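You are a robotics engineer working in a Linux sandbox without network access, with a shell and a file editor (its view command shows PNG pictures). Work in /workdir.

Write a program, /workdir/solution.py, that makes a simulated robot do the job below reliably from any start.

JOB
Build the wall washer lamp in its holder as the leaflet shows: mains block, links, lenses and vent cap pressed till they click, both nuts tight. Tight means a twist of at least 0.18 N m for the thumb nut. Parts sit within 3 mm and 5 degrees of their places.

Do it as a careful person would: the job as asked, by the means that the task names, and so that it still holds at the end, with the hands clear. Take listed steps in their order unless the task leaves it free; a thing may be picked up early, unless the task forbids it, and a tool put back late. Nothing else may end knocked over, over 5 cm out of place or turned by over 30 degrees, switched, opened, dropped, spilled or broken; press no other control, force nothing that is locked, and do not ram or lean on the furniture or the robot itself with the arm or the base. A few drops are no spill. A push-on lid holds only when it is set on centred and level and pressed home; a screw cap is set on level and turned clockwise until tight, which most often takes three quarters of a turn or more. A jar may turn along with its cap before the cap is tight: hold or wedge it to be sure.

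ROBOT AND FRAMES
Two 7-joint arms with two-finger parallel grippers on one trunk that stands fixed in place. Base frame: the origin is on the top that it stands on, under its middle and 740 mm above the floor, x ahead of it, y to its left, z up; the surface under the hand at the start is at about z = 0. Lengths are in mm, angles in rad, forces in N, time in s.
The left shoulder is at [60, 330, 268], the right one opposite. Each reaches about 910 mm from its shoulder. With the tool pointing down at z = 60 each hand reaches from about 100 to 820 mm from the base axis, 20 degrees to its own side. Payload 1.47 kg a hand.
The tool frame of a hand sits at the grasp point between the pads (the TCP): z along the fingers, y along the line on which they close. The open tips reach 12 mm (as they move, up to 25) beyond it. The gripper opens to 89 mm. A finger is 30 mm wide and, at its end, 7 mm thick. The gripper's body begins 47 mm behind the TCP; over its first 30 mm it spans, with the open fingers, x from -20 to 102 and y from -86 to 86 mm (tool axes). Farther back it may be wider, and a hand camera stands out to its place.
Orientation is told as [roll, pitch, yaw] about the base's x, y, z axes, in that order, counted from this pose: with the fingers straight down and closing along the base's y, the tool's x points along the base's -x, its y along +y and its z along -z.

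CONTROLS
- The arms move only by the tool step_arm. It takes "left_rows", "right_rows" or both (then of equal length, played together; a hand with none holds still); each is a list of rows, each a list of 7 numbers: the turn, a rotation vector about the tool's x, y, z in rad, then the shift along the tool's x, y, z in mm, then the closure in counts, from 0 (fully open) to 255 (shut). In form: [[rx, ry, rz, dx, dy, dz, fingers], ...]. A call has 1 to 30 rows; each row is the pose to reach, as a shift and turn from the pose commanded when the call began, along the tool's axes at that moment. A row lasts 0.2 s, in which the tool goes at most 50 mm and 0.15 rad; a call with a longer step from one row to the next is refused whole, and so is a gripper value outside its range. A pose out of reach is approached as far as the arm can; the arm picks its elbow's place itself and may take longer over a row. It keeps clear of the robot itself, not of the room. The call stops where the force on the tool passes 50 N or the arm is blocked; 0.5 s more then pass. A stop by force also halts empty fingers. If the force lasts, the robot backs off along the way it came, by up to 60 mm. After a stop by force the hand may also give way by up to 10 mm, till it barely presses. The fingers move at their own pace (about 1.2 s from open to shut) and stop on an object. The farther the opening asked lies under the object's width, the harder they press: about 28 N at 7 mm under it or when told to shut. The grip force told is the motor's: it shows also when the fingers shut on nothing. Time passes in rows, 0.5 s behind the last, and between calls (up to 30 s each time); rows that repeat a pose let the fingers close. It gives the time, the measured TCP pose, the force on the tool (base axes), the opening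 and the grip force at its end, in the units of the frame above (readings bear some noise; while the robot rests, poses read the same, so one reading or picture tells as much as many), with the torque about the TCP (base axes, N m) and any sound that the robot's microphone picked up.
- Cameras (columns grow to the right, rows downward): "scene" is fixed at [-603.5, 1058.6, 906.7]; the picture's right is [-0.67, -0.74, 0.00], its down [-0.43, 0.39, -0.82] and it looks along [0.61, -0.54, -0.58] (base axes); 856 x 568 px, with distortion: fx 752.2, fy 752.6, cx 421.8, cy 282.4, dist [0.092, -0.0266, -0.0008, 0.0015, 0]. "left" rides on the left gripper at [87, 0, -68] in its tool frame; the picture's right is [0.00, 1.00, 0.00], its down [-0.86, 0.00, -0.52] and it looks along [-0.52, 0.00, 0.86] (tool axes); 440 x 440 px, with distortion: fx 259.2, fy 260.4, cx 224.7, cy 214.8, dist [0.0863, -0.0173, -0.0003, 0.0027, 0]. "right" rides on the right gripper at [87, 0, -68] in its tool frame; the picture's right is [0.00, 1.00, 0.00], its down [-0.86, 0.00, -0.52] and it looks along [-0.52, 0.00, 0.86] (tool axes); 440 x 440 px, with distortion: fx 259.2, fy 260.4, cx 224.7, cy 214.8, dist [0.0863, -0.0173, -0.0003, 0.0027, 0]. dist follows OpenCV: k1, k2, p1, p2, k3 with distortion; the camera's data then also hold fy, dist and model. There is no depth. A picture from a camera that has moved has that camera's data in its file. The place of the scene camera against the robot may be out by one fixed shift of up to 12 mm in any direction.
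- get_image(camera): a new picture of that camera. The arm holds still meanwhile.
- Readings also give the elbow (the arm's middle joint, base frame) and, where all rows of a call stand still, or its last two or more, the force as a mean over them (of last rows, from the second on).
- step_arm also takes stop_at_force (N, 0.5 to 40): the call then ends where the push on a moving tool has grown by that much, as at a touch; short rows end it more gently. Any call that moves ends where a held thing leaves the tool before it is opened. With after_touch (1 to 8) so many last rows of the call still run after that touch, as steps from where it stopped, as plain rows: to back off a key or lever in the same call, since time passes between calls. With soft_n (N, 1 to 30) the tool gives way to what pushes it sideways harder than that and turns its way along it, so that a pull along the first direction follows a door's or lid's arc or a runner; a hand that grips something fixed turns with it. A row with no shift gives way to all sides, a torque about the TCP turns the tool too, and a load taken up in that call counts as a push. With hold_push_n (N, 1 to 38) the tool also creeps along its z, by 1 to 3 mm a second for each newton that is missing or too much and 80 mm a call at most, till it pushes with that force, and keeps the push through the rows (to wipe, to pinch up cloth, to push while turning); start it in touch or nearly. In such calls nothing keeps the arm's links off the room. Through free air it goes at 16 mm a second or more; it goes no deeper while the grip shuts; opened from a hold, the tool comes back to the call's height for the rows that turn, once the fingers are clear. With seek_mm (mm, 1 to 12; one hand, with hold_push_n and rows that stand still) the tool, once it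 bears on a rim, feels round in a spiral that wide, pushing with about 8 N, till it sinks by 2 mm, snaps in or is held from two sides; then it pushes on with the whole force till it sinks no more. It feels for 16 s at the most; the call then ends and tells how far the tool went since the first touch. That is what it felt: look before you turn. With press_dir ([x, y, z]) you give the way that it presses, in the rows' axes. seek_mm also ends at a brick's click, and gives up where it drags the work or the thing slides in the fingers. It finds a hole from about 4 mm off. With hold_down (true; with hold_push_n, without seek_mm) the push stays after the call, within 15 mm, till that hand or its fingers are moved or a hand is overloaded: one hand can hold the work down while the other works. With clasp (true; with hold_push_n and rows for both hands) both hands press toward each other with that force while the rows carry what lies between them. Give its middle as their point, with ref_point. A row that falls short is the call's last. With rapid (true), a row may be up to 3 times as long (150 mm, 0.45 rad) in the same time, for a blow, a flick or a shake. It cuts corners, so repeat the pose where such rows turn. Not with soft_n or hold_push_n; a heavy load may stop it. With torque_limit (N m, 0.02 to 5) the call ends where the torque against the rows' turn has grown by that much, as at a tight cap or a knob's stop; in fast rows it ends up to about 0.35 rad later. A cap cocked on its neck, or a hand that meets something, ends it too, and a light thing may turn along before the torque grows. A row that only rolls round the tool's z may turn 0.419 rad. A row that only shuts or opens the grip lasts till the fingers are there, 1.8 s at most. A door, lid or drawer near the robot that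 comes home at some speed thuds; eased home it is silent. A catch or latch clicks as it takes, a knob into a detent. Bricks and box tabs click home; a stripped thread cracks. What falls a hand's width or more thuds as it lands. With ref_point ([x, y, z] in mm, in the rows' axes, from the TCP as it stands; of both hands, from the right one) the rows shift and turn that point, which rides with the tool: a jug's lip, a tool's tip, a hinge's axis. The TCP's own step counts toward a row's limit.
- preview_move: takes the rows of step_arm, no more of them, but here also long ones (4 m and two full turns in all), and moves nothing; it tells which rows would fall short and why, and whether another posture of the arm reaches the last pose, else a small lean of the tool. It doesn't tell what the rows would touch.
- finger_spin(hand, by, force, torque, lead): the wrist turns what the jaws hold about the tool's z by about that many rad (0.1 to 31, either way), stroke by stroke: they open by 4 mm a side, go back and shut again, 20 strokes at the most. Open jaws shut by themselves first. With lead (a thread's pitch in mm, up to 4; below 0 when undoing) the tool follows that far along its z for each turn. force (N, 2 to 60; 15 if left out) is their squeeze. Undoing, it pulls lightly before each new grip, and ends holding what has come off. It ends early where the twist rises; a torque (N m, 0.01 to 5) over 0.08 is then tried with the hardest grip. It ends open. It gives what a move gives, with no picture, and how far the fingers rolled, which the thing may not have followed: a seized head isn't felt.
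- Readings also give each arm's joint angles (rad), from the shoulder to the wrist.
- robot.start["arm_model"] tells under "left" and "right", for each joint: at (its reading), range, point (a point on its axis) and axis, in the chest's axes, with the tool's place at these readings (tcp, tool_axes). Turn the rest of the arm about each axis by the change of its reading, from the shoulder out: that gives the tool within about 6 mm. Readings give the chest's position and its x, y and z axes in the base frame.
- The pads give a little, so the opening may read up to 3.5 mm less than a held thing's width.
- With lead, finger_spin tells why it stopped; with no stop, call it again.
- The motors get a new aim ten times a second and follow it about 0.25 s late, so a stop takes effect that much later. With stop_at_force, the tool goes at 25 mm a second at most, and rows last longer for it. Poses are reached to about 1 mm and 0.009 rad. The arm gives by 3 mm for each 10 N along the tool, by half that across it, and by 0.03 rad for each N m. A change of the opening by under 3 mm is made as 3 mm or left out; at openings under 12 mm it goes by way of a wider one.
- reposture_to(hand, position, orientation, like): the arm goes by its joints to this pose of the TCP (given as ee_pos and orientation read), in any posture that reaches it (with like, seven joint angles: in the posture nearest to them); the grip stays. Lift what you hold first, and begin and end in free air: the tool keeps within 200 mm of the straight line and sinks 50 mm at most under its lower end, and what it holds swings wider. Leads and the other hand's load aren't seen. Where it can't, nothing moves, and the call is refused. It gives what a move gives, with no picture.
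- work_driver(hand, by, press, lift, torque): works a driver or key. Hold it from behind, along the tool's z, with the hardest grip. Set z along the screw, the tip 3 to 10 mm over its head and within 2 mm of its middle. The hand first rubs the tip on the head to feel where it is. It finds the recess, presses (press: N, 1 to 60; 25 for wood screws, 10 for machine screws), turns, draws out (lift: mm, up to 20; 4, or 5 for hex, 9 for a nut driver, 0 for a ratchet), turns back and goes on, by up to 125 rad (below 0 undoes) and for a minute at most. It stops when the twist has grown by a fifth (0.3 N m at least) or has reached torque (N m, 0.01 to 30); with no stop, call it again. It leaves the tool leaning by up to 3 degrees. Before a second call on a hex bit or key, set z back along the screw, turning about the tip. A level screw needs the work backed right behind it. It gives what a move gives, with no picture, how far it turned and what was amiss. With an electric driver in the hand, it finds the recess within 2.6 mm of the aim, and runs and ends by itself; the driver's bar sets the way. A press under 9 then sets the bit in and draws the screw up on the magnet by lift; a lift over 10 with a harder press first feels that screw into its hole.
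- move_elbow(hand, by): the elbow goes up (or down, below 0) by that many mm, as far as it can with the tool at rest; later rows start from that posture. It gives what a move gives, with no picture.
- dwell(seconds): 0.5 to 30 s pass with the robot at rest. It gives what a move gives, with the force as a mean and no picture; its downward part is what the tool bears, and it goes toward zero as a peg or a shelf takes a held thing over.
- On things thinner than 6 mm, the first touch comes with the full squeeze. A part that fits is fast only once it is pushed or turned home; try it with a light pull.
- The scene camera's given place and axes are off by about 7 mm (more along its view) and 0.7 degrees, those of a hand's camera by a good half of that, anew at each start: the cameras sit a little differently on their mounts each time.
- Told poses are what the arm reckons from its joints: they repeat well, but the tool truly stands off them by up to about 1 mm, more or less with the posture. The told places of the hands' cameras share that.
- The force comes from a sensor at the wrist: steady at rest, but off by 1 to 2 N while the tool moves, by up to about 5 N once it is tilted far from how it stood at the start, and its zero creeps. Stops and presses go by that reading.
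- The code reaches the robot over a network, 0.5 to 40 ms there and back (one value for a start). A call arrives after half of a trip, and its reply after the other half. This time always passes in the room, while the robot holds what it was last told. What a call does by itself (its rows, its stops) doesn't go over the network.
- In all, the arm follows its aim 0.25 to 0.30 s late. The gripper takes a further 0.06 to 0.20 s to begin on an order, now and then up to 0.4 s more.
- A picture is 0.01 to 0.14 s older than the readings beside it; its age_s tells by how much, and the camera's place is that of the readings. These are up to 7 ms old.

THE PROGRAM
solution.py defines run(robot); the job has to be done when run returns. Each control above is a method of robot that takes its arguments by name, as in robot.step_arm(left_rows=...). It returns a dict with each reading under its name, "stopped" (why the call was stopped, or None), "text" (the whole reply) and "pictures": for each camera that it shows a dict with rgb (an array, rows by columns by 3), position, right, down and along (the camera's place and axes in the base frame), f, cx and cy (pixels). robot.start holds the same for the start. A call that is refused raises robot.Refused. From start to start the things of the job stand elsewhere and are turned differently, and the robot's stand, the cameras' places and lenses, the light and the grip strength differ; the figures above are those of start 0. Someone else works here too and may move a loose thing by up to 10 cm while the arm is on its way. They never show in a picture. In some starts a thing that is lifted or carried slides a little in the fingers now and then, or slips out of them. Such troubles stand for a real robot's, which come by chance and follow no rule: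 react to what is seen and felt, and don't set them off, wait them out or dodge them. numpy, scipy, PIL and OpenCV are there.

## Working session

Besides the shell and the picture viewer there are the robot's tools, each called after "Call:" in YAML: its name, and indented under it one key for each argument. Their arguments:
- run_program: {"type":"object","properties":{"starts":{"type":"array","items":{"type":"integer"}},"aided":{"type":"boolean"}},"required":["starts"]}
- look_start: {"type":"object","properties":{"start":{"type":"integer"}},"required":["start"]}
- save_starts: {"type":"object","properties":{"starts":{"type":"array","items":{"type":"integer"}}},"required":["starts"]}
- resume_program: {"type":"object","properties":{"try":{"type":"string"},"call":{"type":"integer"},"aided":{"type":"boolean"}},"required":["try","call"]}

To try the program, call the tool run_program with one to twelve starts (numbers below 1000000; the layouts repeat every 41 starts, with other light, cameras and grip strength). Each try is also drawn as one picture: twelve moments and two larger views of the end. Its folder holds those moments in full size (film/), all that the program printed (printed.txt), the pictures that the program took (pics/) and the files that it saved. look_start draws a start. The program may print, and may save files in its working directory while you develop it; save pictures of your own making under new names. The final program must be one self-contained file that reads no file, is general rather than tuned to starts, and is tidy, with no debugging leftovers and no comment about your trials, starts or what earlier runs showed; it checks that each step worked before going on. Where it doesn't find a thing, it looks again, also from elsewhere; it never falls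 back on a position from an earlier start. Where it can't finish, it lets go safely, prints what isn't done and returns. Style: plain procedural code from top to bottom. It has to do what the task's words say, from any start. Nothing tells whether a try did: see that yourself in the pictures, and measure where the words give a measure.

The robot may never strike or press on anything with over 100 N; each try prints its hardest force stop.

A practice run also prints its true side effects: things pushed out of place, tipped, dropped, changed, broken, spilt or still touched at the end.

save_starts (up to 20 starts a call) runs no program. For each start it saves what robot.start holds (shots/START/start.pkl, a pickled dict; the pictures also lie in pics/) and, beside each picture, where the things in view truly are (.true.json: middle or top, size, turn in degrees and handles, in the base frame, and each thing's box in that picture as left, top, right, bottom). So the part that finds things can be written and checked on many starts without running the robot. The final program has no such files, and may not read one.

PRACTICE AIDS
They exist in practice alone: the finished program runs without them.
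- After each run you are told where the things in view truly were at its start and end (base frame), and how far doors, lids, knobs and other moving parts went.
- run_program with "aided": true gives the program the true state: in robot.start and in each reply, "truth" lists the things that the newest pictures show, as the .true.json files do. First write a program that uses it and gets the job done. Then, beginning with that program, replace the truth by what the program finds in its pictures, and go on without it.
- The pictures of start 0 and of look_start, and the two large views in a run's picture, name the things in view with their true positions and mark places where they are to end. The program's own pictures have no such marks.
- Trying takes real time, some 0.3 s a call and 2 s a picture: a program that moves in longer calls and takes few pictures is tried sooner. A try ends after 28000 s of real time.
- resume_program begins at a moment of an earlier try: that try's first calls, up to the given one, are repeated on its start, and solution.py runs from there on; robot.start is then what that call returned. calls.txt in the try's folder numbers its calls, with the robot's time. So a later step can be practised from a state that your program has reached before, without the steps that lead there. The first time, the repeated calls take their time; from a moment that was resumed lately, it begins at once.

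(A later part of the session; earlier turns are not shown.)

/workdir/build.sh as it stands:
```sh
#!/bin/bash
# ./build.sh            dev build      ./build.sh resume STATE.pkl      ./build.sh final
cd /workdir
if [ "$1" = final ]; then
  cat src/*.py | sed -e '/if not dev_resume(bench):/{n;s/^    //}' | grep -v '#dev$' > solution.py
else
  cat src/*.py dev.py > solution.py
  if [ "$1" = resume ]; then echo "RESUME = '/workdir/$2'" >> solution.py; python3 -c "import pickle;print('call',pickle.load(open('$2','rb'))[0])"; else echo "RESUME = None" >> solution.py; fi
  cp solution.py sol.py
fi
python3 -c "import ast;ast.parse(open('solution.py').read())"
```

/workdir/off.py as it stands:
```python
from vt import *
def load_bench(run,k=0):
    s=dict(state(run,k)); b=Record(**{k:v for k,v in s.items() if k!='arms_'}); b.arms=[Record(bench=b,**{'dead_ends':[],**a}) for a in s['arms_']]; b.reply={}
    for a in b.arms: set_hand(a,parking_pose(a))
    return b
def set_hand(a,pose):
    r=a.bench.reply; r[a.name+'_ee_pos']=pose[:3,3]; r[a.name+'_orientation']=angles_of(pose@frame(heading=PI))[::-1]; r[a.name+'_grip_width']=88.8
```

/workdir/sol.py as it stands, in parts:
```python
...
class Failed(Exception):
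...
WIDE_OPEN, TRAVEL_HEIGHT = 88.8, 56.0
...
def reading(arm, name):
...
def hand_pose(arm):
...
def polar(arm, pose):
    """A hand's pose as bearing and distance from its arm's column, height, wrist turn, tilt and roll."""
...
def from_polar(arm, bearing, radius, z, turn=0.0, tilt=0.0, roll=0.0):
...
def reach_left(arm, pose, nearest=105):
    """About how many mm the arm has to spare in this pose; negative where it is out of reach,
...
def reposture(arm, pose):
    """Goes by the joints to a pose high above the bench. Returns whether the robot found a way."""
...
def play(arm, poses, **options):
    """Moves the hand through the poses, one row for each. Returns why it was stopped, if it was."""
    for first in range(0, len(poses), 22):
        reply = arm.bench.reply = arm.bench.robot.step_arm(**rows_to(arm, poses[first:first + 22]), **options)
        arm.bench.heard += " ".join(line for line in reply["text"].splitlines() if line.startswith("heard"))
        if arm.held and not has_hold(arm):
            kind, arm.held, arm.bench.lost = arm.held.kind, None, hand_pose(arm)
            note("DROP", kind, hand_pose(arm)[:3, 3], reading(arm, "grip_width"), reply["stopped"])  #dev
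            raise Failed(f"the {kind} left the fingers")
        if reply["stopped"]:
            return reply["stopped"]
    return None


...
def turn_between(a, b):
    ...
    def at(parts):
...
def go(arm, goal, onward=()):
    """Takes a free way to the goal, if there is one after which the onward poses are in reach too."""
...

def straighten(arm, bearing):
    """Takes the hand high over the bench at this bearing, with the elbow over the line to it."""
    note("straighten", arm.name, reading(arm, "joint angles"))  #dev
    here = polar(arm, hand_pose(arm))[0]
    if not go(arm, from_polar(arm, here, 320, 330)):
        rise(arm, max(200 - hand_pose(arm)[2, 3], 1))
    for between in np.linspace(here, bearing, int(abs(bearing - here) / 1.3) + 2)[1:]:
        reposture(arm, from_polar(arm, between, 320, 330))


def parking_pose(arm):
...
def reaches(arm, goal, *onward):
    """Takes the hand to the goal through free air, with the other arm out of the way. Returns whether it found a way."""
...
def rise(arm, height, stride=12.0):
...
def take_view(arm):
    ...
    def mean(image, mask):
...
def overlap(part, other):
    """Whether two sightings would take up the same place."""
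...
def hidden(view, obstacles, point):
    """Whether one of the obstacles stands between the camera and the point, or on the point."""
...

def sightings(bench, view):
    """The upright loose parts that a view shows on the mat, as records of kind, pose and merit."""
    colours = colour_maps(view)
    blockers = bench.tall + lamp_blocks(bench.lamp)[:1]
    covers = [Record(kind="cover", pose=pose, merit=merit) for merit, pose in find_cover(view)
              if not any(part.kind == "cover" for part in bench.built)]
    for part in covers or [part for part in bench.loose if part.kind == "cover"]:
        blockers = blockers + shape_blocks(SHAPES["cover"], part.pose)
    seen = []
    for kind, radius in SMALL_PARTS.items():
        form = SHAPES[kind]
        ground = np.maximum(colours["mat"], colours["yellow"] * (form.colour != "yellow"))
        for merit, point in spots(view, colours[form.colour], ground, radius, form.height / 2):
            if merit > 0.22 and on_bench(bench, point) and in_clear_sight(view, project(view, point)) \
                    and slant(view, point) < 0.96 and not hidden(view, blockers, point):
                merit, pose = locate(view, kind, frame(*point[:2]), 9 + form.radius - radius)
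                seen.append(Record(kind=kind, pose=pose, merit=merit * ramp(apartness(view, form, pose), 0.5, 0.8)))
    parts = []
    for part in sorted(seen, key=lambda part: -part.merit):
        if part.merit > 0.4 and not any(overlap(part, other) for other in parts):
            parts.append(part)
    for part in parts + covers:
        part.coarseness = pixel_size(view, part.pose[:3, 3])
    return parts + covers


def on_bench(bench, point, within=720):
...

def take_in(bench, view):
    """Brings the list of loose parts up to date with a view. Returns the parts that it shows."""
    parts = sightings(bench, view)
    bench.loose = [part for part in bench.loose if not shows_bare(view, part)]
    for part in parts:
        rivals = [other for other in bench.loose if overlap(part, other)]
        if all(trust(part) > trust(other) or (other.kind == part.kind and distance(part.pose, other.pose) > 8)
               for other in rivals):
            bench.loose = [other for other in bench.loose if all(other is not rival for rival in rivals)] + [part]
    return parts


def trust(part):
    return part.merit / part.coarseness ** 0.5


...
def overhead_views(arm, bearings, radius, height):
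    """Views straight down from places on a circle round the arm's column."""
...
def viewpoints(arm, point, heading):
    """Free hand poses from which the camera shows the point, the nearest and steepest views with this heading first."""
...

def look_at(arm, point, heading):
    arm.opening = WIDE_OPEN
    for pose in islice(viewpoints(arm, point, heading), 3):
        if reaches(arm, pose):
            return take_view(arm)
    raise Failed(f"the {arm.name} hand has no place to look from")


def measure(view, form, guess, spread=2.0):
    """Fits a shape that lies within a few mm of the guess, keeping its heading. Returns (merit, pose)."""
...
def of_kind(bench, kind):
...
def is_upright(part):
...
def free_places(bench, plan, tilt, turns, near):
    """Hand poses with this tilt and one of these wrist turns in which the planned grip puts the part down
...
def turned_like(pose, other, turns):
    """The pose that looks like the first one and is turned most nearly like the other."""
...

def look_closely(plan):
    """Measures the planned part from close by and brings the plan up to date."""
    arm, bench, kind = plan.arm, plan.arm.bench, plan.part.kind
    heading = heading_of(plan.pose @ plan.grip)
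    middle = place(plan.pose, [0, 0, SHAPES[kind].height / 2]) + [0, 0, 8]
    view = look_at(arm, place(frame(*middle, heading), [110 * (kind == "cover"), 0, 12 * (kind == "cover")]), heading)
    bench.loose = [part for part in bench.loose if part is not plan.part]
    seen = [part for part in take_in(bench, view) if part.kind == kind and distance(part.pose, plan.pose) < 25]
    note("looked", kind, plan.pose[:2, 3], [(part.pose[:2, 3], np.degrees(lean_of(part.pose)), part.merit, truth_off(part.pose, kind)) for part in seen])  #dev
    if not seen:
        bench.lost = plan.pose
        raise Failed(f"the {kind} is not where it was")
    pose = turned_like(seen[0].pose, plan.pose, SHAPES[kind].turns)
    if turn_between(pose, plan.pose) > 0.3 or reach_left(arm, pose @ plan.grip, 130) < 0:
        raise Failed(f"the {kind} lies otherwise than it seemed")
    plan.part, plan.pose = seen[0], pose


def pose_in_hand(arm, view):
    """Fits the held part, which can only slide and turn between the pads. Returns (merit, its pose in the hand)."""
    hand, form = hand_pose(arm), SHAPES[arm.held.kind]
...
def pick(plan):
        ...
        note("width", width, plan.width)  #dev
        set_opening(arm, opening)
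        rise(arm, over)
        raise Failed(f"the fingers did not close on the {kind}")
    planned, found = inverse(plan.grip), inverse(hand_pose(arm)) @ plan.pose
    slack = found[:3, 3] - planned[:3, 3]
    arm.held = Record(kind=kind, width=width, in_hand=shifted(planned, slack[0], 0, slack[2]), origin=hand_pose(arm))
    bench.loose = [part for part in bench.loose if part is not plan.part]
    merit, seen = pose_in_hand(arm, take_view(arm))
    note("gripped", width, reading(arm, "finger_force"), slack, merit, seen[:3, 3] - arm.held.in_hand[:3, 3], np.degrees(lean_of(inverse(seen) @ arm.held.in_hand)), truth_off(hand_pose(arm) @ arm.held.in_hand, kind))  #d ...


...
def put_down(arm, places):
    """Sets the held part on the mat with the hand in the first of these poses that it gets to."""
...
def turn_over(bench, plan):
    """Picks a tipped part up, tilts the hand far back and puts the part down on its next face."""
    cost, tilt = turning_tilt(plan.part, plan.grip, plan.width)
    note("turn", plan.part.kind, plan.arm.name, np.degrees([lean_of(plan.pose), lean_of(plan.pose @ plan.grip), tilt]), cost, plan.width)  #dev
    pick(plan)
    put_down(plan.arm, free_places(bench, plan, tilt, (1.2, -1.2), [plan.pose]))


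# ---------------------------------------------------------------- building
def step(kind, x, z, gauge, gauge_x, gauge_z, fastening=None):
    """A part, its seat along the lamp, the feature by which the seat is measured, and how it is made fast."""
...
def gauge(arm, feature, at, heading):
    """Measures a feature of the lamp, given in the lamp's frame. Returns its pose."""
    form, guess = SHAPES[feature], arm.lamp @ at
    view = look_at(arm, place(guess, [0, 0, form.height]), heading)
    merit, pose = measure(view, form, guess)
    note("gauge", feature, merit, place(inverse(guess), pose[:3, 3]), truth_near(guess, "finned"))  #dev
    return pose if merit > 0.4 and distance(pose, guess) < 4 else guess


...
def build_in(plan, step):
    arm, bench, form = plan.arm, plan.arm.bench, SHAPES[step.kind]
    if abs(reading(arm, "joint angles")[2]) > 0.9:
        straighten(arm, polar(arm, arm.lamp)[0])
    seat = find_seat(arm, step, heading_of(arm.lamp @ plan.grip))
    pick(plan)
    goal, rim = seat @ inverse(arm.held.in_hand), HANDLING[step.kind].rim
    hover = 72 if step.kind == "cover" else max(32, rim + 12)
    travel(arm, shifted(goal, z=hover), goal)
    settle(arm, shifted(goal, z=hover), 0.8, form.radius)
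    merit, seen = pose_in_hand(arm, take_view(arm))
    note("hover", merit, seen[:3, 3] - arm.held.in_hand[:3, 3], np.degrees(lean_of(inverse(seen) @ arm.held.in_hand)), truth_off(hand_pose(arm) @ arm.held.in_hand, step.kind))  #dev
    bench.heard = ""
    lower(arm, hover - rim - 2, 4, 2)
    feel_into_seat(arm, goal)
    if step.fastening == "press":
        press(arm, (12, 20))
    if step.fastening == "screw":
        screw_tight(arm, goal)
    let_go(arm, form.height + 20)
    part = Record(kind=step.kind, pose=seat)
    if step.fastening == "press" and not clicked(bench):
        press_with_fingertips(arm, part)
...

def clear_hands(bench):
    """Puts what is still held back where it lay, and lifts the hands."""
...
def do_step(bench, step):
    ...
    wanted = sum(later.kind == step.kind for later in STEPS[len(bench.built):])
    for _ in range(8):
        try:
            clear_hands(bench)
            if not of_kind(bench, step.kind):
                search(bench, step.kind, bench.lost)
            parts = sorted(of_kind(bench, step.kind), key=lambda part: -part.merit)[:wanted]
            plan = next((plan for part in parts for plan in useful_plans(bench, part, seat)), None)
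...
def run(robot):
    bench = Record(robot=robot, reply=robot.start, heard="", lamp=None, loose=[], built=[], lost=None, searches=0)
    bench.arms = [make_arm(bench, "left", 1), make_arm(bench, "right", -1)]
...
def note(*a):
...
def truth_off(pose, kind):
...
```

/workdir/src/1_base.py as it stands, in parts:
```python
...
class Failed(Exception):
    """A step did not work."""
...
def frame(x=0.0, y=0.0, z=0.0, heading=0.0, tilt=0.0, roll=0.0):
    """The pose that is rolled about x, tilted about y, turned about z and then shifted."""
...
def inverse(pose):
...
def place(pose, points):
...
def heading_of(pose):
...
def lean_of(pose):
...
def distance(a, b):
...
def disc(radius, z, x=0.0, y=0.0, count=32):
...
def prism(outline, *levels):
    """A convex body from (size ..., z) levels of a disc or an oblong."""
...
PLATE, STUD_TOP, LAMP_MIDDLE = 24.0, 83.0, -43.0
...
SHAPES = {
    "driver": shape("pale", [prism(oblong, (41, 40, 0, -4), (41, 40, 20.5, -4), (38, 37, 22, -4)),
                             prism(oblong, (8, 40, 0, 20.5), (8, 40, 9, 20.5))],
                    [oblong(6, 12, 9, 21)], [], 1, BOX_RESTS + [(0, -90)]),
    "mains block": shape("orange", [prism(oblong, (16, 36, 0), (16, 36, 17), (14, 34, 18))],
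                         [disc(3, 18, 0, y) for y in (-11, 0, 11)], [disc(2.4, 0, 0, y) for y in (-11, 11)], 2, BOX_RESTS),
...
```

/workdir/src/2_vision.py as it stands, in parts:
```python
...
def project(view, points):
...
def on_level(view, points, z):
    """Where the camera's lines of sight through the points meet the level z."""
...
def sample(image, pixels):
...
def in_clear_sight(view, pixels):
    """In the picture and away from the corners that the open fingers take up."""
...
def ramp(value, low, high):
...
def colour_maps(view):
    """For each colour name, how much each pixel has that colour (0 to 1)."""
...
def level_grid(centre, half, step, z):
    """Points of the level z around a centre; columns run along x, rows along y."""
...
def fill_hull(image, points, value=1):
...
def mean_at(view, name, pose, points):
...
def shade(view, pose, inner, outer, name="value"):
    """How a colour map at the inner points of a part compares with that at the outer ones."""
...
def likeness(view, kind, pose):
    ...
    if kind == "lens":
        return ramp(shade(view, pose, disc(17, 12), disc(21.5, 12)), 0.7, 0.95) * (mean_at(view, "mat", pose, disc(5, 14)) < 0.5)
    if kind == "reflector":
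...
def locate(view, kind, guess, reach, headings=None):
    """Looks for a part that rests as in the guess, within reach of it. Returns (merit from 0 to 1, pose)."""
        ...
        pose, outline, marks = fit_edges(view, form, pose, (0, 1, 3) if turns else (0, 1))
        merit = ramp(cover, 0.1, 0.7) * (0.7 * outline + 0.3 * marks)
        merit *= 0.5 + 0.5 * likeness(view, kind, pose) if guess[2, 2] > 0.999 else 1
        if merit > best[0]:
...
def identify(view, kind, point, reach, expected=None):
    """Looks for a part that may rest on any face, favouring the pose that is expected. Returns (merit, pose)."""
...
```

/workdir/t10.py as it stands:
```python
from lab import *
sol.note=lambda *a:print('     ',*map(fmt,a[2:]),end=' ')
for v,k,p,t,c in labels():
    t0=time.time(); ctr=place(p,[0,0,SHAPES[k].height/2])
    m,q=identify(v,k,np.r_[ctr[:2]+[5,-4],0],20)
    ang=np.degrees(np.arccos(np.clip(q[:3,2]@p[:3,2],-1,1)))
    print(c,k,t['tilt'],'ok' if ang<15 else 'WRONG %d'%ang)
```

View /workdir/v/a.png

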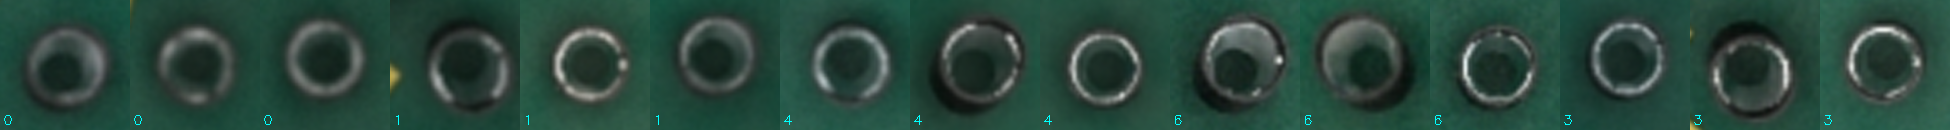

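```bash
cd /workdir && cat > ed.py <<'E'
def sub(f,a,b,n=1):
    f='src/'+[x for x in __import__('os').listdir('src') if x.startswith(str(f))][0]
    s=open(f).read(); assert s.count(a)>=1,(f,a); open(f,'w').write(s.replace(a,b) if n==0 else s.replace(a,b,n))
def redef(f,name,new):
    import re
    f='src/'+[x for x in __import__('os').listdir('src') if x.startswith(str(f))][0]
    s=open(f).read(); a=s.index('\ndef %s('%name)+1
    m=re.search(r'\n\n\n',s[a:]); b=a+m.start()+1 if m else len(s)
    new=new.strip('\n')
    open(f,'w').write(s[:a]+new+'\n'+s[b:] if new else s[:a]+s[b+2:] if m else s[:a-2])
E
python3 - <<'E'
from ed import *
sub(2,'''        return ramp(shade(view, pose, disc(17, 12), disc(21.5, 12)), 0.7, 0.95) * (mean_at(view, "mat", pose, disc(5, 14)) < 0.5)''','''        return ramp(mean_at(view, "value", pose, np.vstack([disc(4, 15), disc(16, 12)])), 1.3, 1.8)''')
sub(2,'''        merit = ramp(cover, 0.1, 0.7) * (0.7 * outline + 0.3 * marks)
''','''        merit = ramp(cover, 0.1, 0.7) * (marks + (0.4 if form.colour == "dark" else 0.7) * (outline - marks))
''')
sub(5,'''def sightings(bench, view):
    """The upright loose parts that a view shows on the mat, as records of kind, pose and merit."""
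''','''def sightings(bench, view, sought):
    """The upright loose parts that a view shows on the mat, as records of kind, pose and merit,
    together with those of the sought ones that no other part explains better."""
''')
sub(5,'''    parts = []
    for part in sorted(seen, key''','''    seen = sought + [part for part in seen if not any(part.kind == other.kind and overlap(part, other) for other in sought)]
    parts = []
    for part in sorted(seen, key''')
sub(5,'''def take_in(bench, view):''','''def take_in(bench, view, sought=()):''')
sub(5,'''sightings(bench, view)
''','''sightings(bench, view, list(sought))
''')
sub(5,'''def trust(part):''','''def suspects(bench, view, kind):
    """Points at which a view shows a patch of this kind's colour and size that no known thing accounts for."""
    form, colour = SHAPES[kind], colour_maps(view)[SHAPES[kind].colour]
    eye, level = view.pose[:3, 3], form.height / 2
    grid = level_grid(eye + view.pose[:3, 2] * eye[2] / max(-view.pose[2, 2], 0.5), eye[2], 1.5, level)
    pixels = project(view, grid)
    patches = ((sample(colour, pixels) > 0.5) & in_clear_sight(view, pixels)).astype(np.uint8)
    known = [place(part.pose, SHAPES[part.kind].points) for part in bench.built + bench.loose]
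    known += [place(bench.lamp, prism(oblong, (360, 98, 0, LAMP_MIDDLE), (360, 98, PLATE, LAMP_MIDDLE)))]
    for points in known:
        fill_hull(patches, (on_level(view, points, level) - grid[0, 0])[:, :2] / 1.5, 0)
    labels, count = ndimage.label(ndimage.binary_opening(ndimage.binary_fill_holes(patches), np.ones((4, 4))))
    found = []
    for label in range(1, count + 1):
        patch = grid[labels == label]
        middle = patch.mean(0)
        if len(patch) > 50 and np.linalg.norm(patch - middle, axis=1).max() < 1.2 * form.radius + form.height / 2 + 4 \\
                and on_bench(bench, middle) and not hidden(view, bench.tall, middle):
            found.append(middle)
    return found


def trust(part):''')
redef(6,'search','''
def examine(bench, view, kind, guess, expected=None):
    """Takes in a close view of the place where a part is thought to lie. Returns the part, if it is there."""
    if kind == "cover":
        sought = []
    else:
        merit, pose = (identify(view, kind, [*place(guess, SHAPES[kind].points.mean(0))[:2], 0], 24, expected)
                       if kind in bench.fallen else locate(view, kind, guess, 18))
        sought = [Record(kind=kind, pose=pose, merit=merit)]
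    seen = [part for part in take_in(bench, view, sought) if part.kind == kind and distance(part.pose, guess) < 35]
    note("looked", kind, guess[:2, 3], [(part.pose[:2, 3], np.degrees(lean_of(part.pose)), part.merit, truth_off(part.pose, kind)) for part in seen], [part.merit for part in sought])  #dev
    return min(seen, key=lambda part: distance(part.pose, guess), default=None)


def inspect(bench, kind, point):
    """Looks from close by whether a part of this kind lies at the point."""
    spot = frame(*point[:2])
    for arm in sorted(bench.arms, key=lambda arm: abs(polar(arm, spot)[1] - 400) + 150 * arm.parked):
        view = look_at(arm, point + [0, 0, 12], polar(arm, spot)[0])
        if view is not None:
            examine(bench, view, kind, spot)
            return


def search(bench, kind, wanted, around, tries=None):
    """Looks again from above, nearest to a place first, till so many parts of this kind are known."""
    bench.searches += 1
    shift = 12 * (bench.searches % 3 - 1)
    places = [(arm, bearing + shift, radius, height) for radius, height in ((290, 330), (470, 400))
              for arm in bench.arms for bearing in range(-90, 110, 30)]
    places.sort(key=lambda at: distance(around, from_polar(at[0], at[0].side * np.radians(at[1]), at[2], 0)))
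    inspected = []
    for arm, bearing, radius, height in places[:tries]:
        arm.opening = WIDE_OPEN
        for view in overhead_views(arm, [bearing], radius, height):
            take_in(bench, view)
            points = suspects(bench, view, kind) if kind in bench.fallen - {"cover"} else []
            note("search", kind, len(of_kind(bench, kind)), wanted, points)  #dev
            for point in sorted(points, key=lambda point: distance(around, frame(*point)))[:3]:
                if len(of_kind(bench, kind)) < wanted and all(np.linalg.norm(point - other) > 15 for other in inspected):
                    inspected.append(point)
                    inspect(bench, kind, point)
        if len(of_kind(bench, kind)) >= wanted:
            return
''')
redef(6,'look_at','''
def look_at(arm, point, heading):
    """A view of the point from close by, or None where the arm finds no place for it."""
    arm.opening = WIDE_OPEN
    for pose in islice(viewpoints(arm, point, heading), 4):
        if reaches(arm, pose):
            return take_view(arm)
    return None
''')
redef(7,'look_closely','''
def look_closely(plan):
    """Measures the planned part from close by and brings the plan up to date."""
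    arm, bench, kind = plan.arm, plan.arm.bench, plan.part.kind
    heading = heading_of(plan.pose @ plan.grip)
    middle = place(plan.pose, [0, 0, SHAPES[kind].height / 2]) + [0, 0, 8]
    view = look_at(arm, place(frame(*middle, heading), [110 * (kind == "cover"), 0, 12 * (kind == "cover")]), heading)
    if view is None:
        arm.dead_ends.append(plan.pose @ plan.grip)
        raise Failed(f"the {arm.name} hand has no place to look at the {kind} from")
    bench.loose = [part for part in bench.loose if part is not plan.part]
    part = examine(bench, view, kind, plan.pose, plan.pose if plan.part.expected else None)
    if part is None:
        bench.lost = plan.pose
        raise Failed(f"the {kind} is not where it was")
    pose = turned_like(part.pose, plan.pose, SHAPES[kind].turns)
    if turn_between(pose, plan.pose) > 0.3 or reach_left(arm, pose @ plan.grip, 130) < 0:
        raise Failed(f"the {kind} lies otherwise than it seemed")
    plan.part, plan.pose = part, pose
''')
sub(7,"plan.pose if plan.part.expected else None)","None if is_upright(plan.part) else plan.pose)")
sub(7,'''    put_down(plan.arm, free_places(bench, plan, tilt, (1.2, -1.2), [plan.pose]))
''','''    put_down(plan.arm, free_places(bench, plan, tilt, (1.2, -1.2), [plan.pose]))
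    straighten(plan.arm, polar(plan.arm, hand_pose(plan.arm))[0])
''')
sub(4,'''            kind, arm.held, arm.bench.lost = arm.held.kind, None, hand_pose(arm)
''','''            kind, arm.held, arm.bench.lost = arm.held.kind, None, hand_pose(arm)
            arm.bench.fallen.add(kind)
''')
redef(4,'straighten','''
def straighten(arm, bearing):
    """Takes the hand high over the bench near this bearing, with the elbow over the line to it."""
    note("straighten", arm.name, reading(arm, "joint angles"))  #dev
    here, bearing = (arm.side * max(arm.side * angle, -1.1) for angle in (polar(arm, hand_pose(arm))[0], bearing))
    if not go(arm, from_polar(arm, here, 320, 330)):
        rise(arm, max(200 - hand_pose(arm)[2, 3], 1))
    for between in np.linspace(here, bearing, int(abs(bearing - here) / 1.3) + 2)[1:]:
        reposture(arm, from_polar(arm, between, 320, 330))
''')
sub(8,'''    view = look_at(arm, place(guess, [0, 0, form.height]), heading)
''','''    view = look_at(arm, place(guess, [0, 0, form.height]), heading)
    if view is None:
        return guess
''')
sub(8,'''    for _ in range(8):
        try:
            clear_hands(bench)
            if not of_kind(bench, step.kind):
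                search(bench, step.kind, bench.lost)
''','''    for _ in range(14):
        try:
            clear_hands(bench)
            if bench.lost is not None and len(of_kind(bench, step.kind)) < wanted:
                search(bench, step.kind, wanted, bench.lost, 4)
            if not of_kind(bench, step.kind):
                bench.fallen.add(step.kind)
                search(bench, step.kind, 1, seat if bench.lost is None else bench.lost)
            bench.lost = None
            if not of_kind(bench, step.kind):
                raise Failed(f"no {step.kind} is to be seen")
''')
sub(8,"lost=None, searches=0)","lost=None, searches=0,\n                   fallen=set())")
E
./build.sh; python3 bench_survey.py runs/019_* runs/016_start3; python3 t10.py | grep -E "WRONG|reflector|lens" | cut -c1-80 | head -30
```

```text
019_start0 18 missing [] false [] 21s
019_start1 19 missing [] false [('nut', [189.0, -253.0], 0.88), ('vent cap', [531.0, 190.0], 0.57), ('vent cap', [381.0, -230.0], 1.0)] 23s
019_start4 18 missing [] false [('vent cap', [271.0, -112.0], 1.0), ('nut', [364.0, -268.0], 0.94)] 21s
019_start6 19 missing [] false [('link', [225.0, 548.0], 0.4), ('vent cap', [339.0, -386.0], 0.83)] 25s
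016_start3 18 missing [] false [] 22s
lens [0.99, 1.0, 1.0, 1.0, 1.0, 1.0] 1.0
module [0.74, 0.78, 0.84, 0.85, 0.86, 0.87] 0.94
link [0.59, 0.67, 0.85, 0.86, 0.87, 0.88] 0.95
block [0.93, 0.94, 0.95, 0.96, 1.0] 0.95
driver [0.85, 0.95, 0.98, 0.99, 1.0] 0.98
cap [0.97, 0.99] 0.98
nut [0.78, 0.83, 0.84, 0.85, 0.87, 0.88] 0.86
reflector [0.55, 0.6, 0.66, 0.72, 0.73, 0.73] 0.75
cover [0.93, 0.96, 0.98, 1.0, 1.0] 0.98
      ((0 0.25) (180 0.91) (90 0.58) (90 0.53) (90 0.36)) 74 driver 180 WRONG 18
      ((0 0.16) (180 0.90) (90 0.47) (90 0.43) (90 0.52)) 77 driver 180 WRONG 18
      ((0 0.13) (180 0.44) (90 0.57) (90 0.88)) 202 link 90 WRONG 179
      ((0 0.59) (180 0.20) (90 0.14)) 62 reflector 0 ok
      ((0 0.06) (180 0.09) (90 0.83)) 84 reflector 90 ok
      ((0 0.09) (180 0.07) (90 0.70)) 87 reflector 90 WRONG 179
      ((0 0.09) (180 0.15) (90 0.71)) 90 reflector 90 ok
      ((0 0.15) (180 0.78) (90 0.26)) 109 reflector 180 ok
      ((0 0.16) (180 0.78) (90 0.19)) 112 reflector 180 ok
      ((0 0.17) (180 0.78) (90 0.22)) 115 reflector 180 ok
      ((0 0.08) (180 0.07) (90 0.78)) 137 reflector 90 ok
      ((0 0.06) (180 0.08) (90 0.66)) 140 reflector 90 ok
      ((0 0.10) (180 0.14) (90 0.62)) 143 reflector 90 WRONG 179
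      ((0 0.58) (180 0.20) (90 0.13)) 164 reflector 0 ok
      ((0 0.62) (180 0.22) (90 0.14)) 167 reflector 0 ok
      ((0 1.00) (180 0.60) (90 0.17)) 170 lens 0 ok
      ((0 0.05) (180 0.09) (90 0.74)) 191 lens 90 ok
      ((0 0.04) (180 0.07) (90 0.79)) 194 lens 90 ok
      ((0 0.05) (180 0.08) (90 0.81)) 197 lens 90 ok
      ((0 0.60) (180 1.00) (90 0.15)) 216 lens 180 ok
      ((0 0.60) (180 1.00) (90 0.14)) 219 lens 180 ok
      ((0 0.60) (180 1.00) (90 0.17)) 222 lens 180 ok
      ((0 0.03) (180 0.06) (90 0.77)) 245 lens 90 ok
      ((0 0.03) (180 0.06) (90 0.77)) 248 lens 90 ok
      ((0 0.04) (180 0.08) (90 0.77)) 251 lens 90 ok
      ((0 1.00) (180 0.60) (90 0.16)) 270 lens 0 ok
      ((0 1.00) (180 0.60) (90 0.17)) 273 lens 0 ok
      ((0 0.15) (180 0.17) (90 0.45) (52 0.30)) 367 nut 90 WRONG 18
```

```bash
cd /workdir && python3 - <<'E'
from ed import *
sub(7,'''    merit, seen = pose_in_hand(arm, take_view(arm))
    note("gripped"''','''    merit, seen = pose_in_hand(arm, take_view(arm))
    arm.held.seen = seen
    note("gripped"''')
sub(8,'''    note("hover", merit, seen[:3, 3] - arm.held.in_hand[:3, 3], np.degrees(lean_of(inverse(seen) @ arm.held.in_hand)),''','''    note("hover", merit, seen[:3, 3] - arm.held.seen[:3, 3], np.degrees(lean_of(inverse(seen) @ arm.held.seen)),''')
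E
./build.sh
```

```text
(no output)
```

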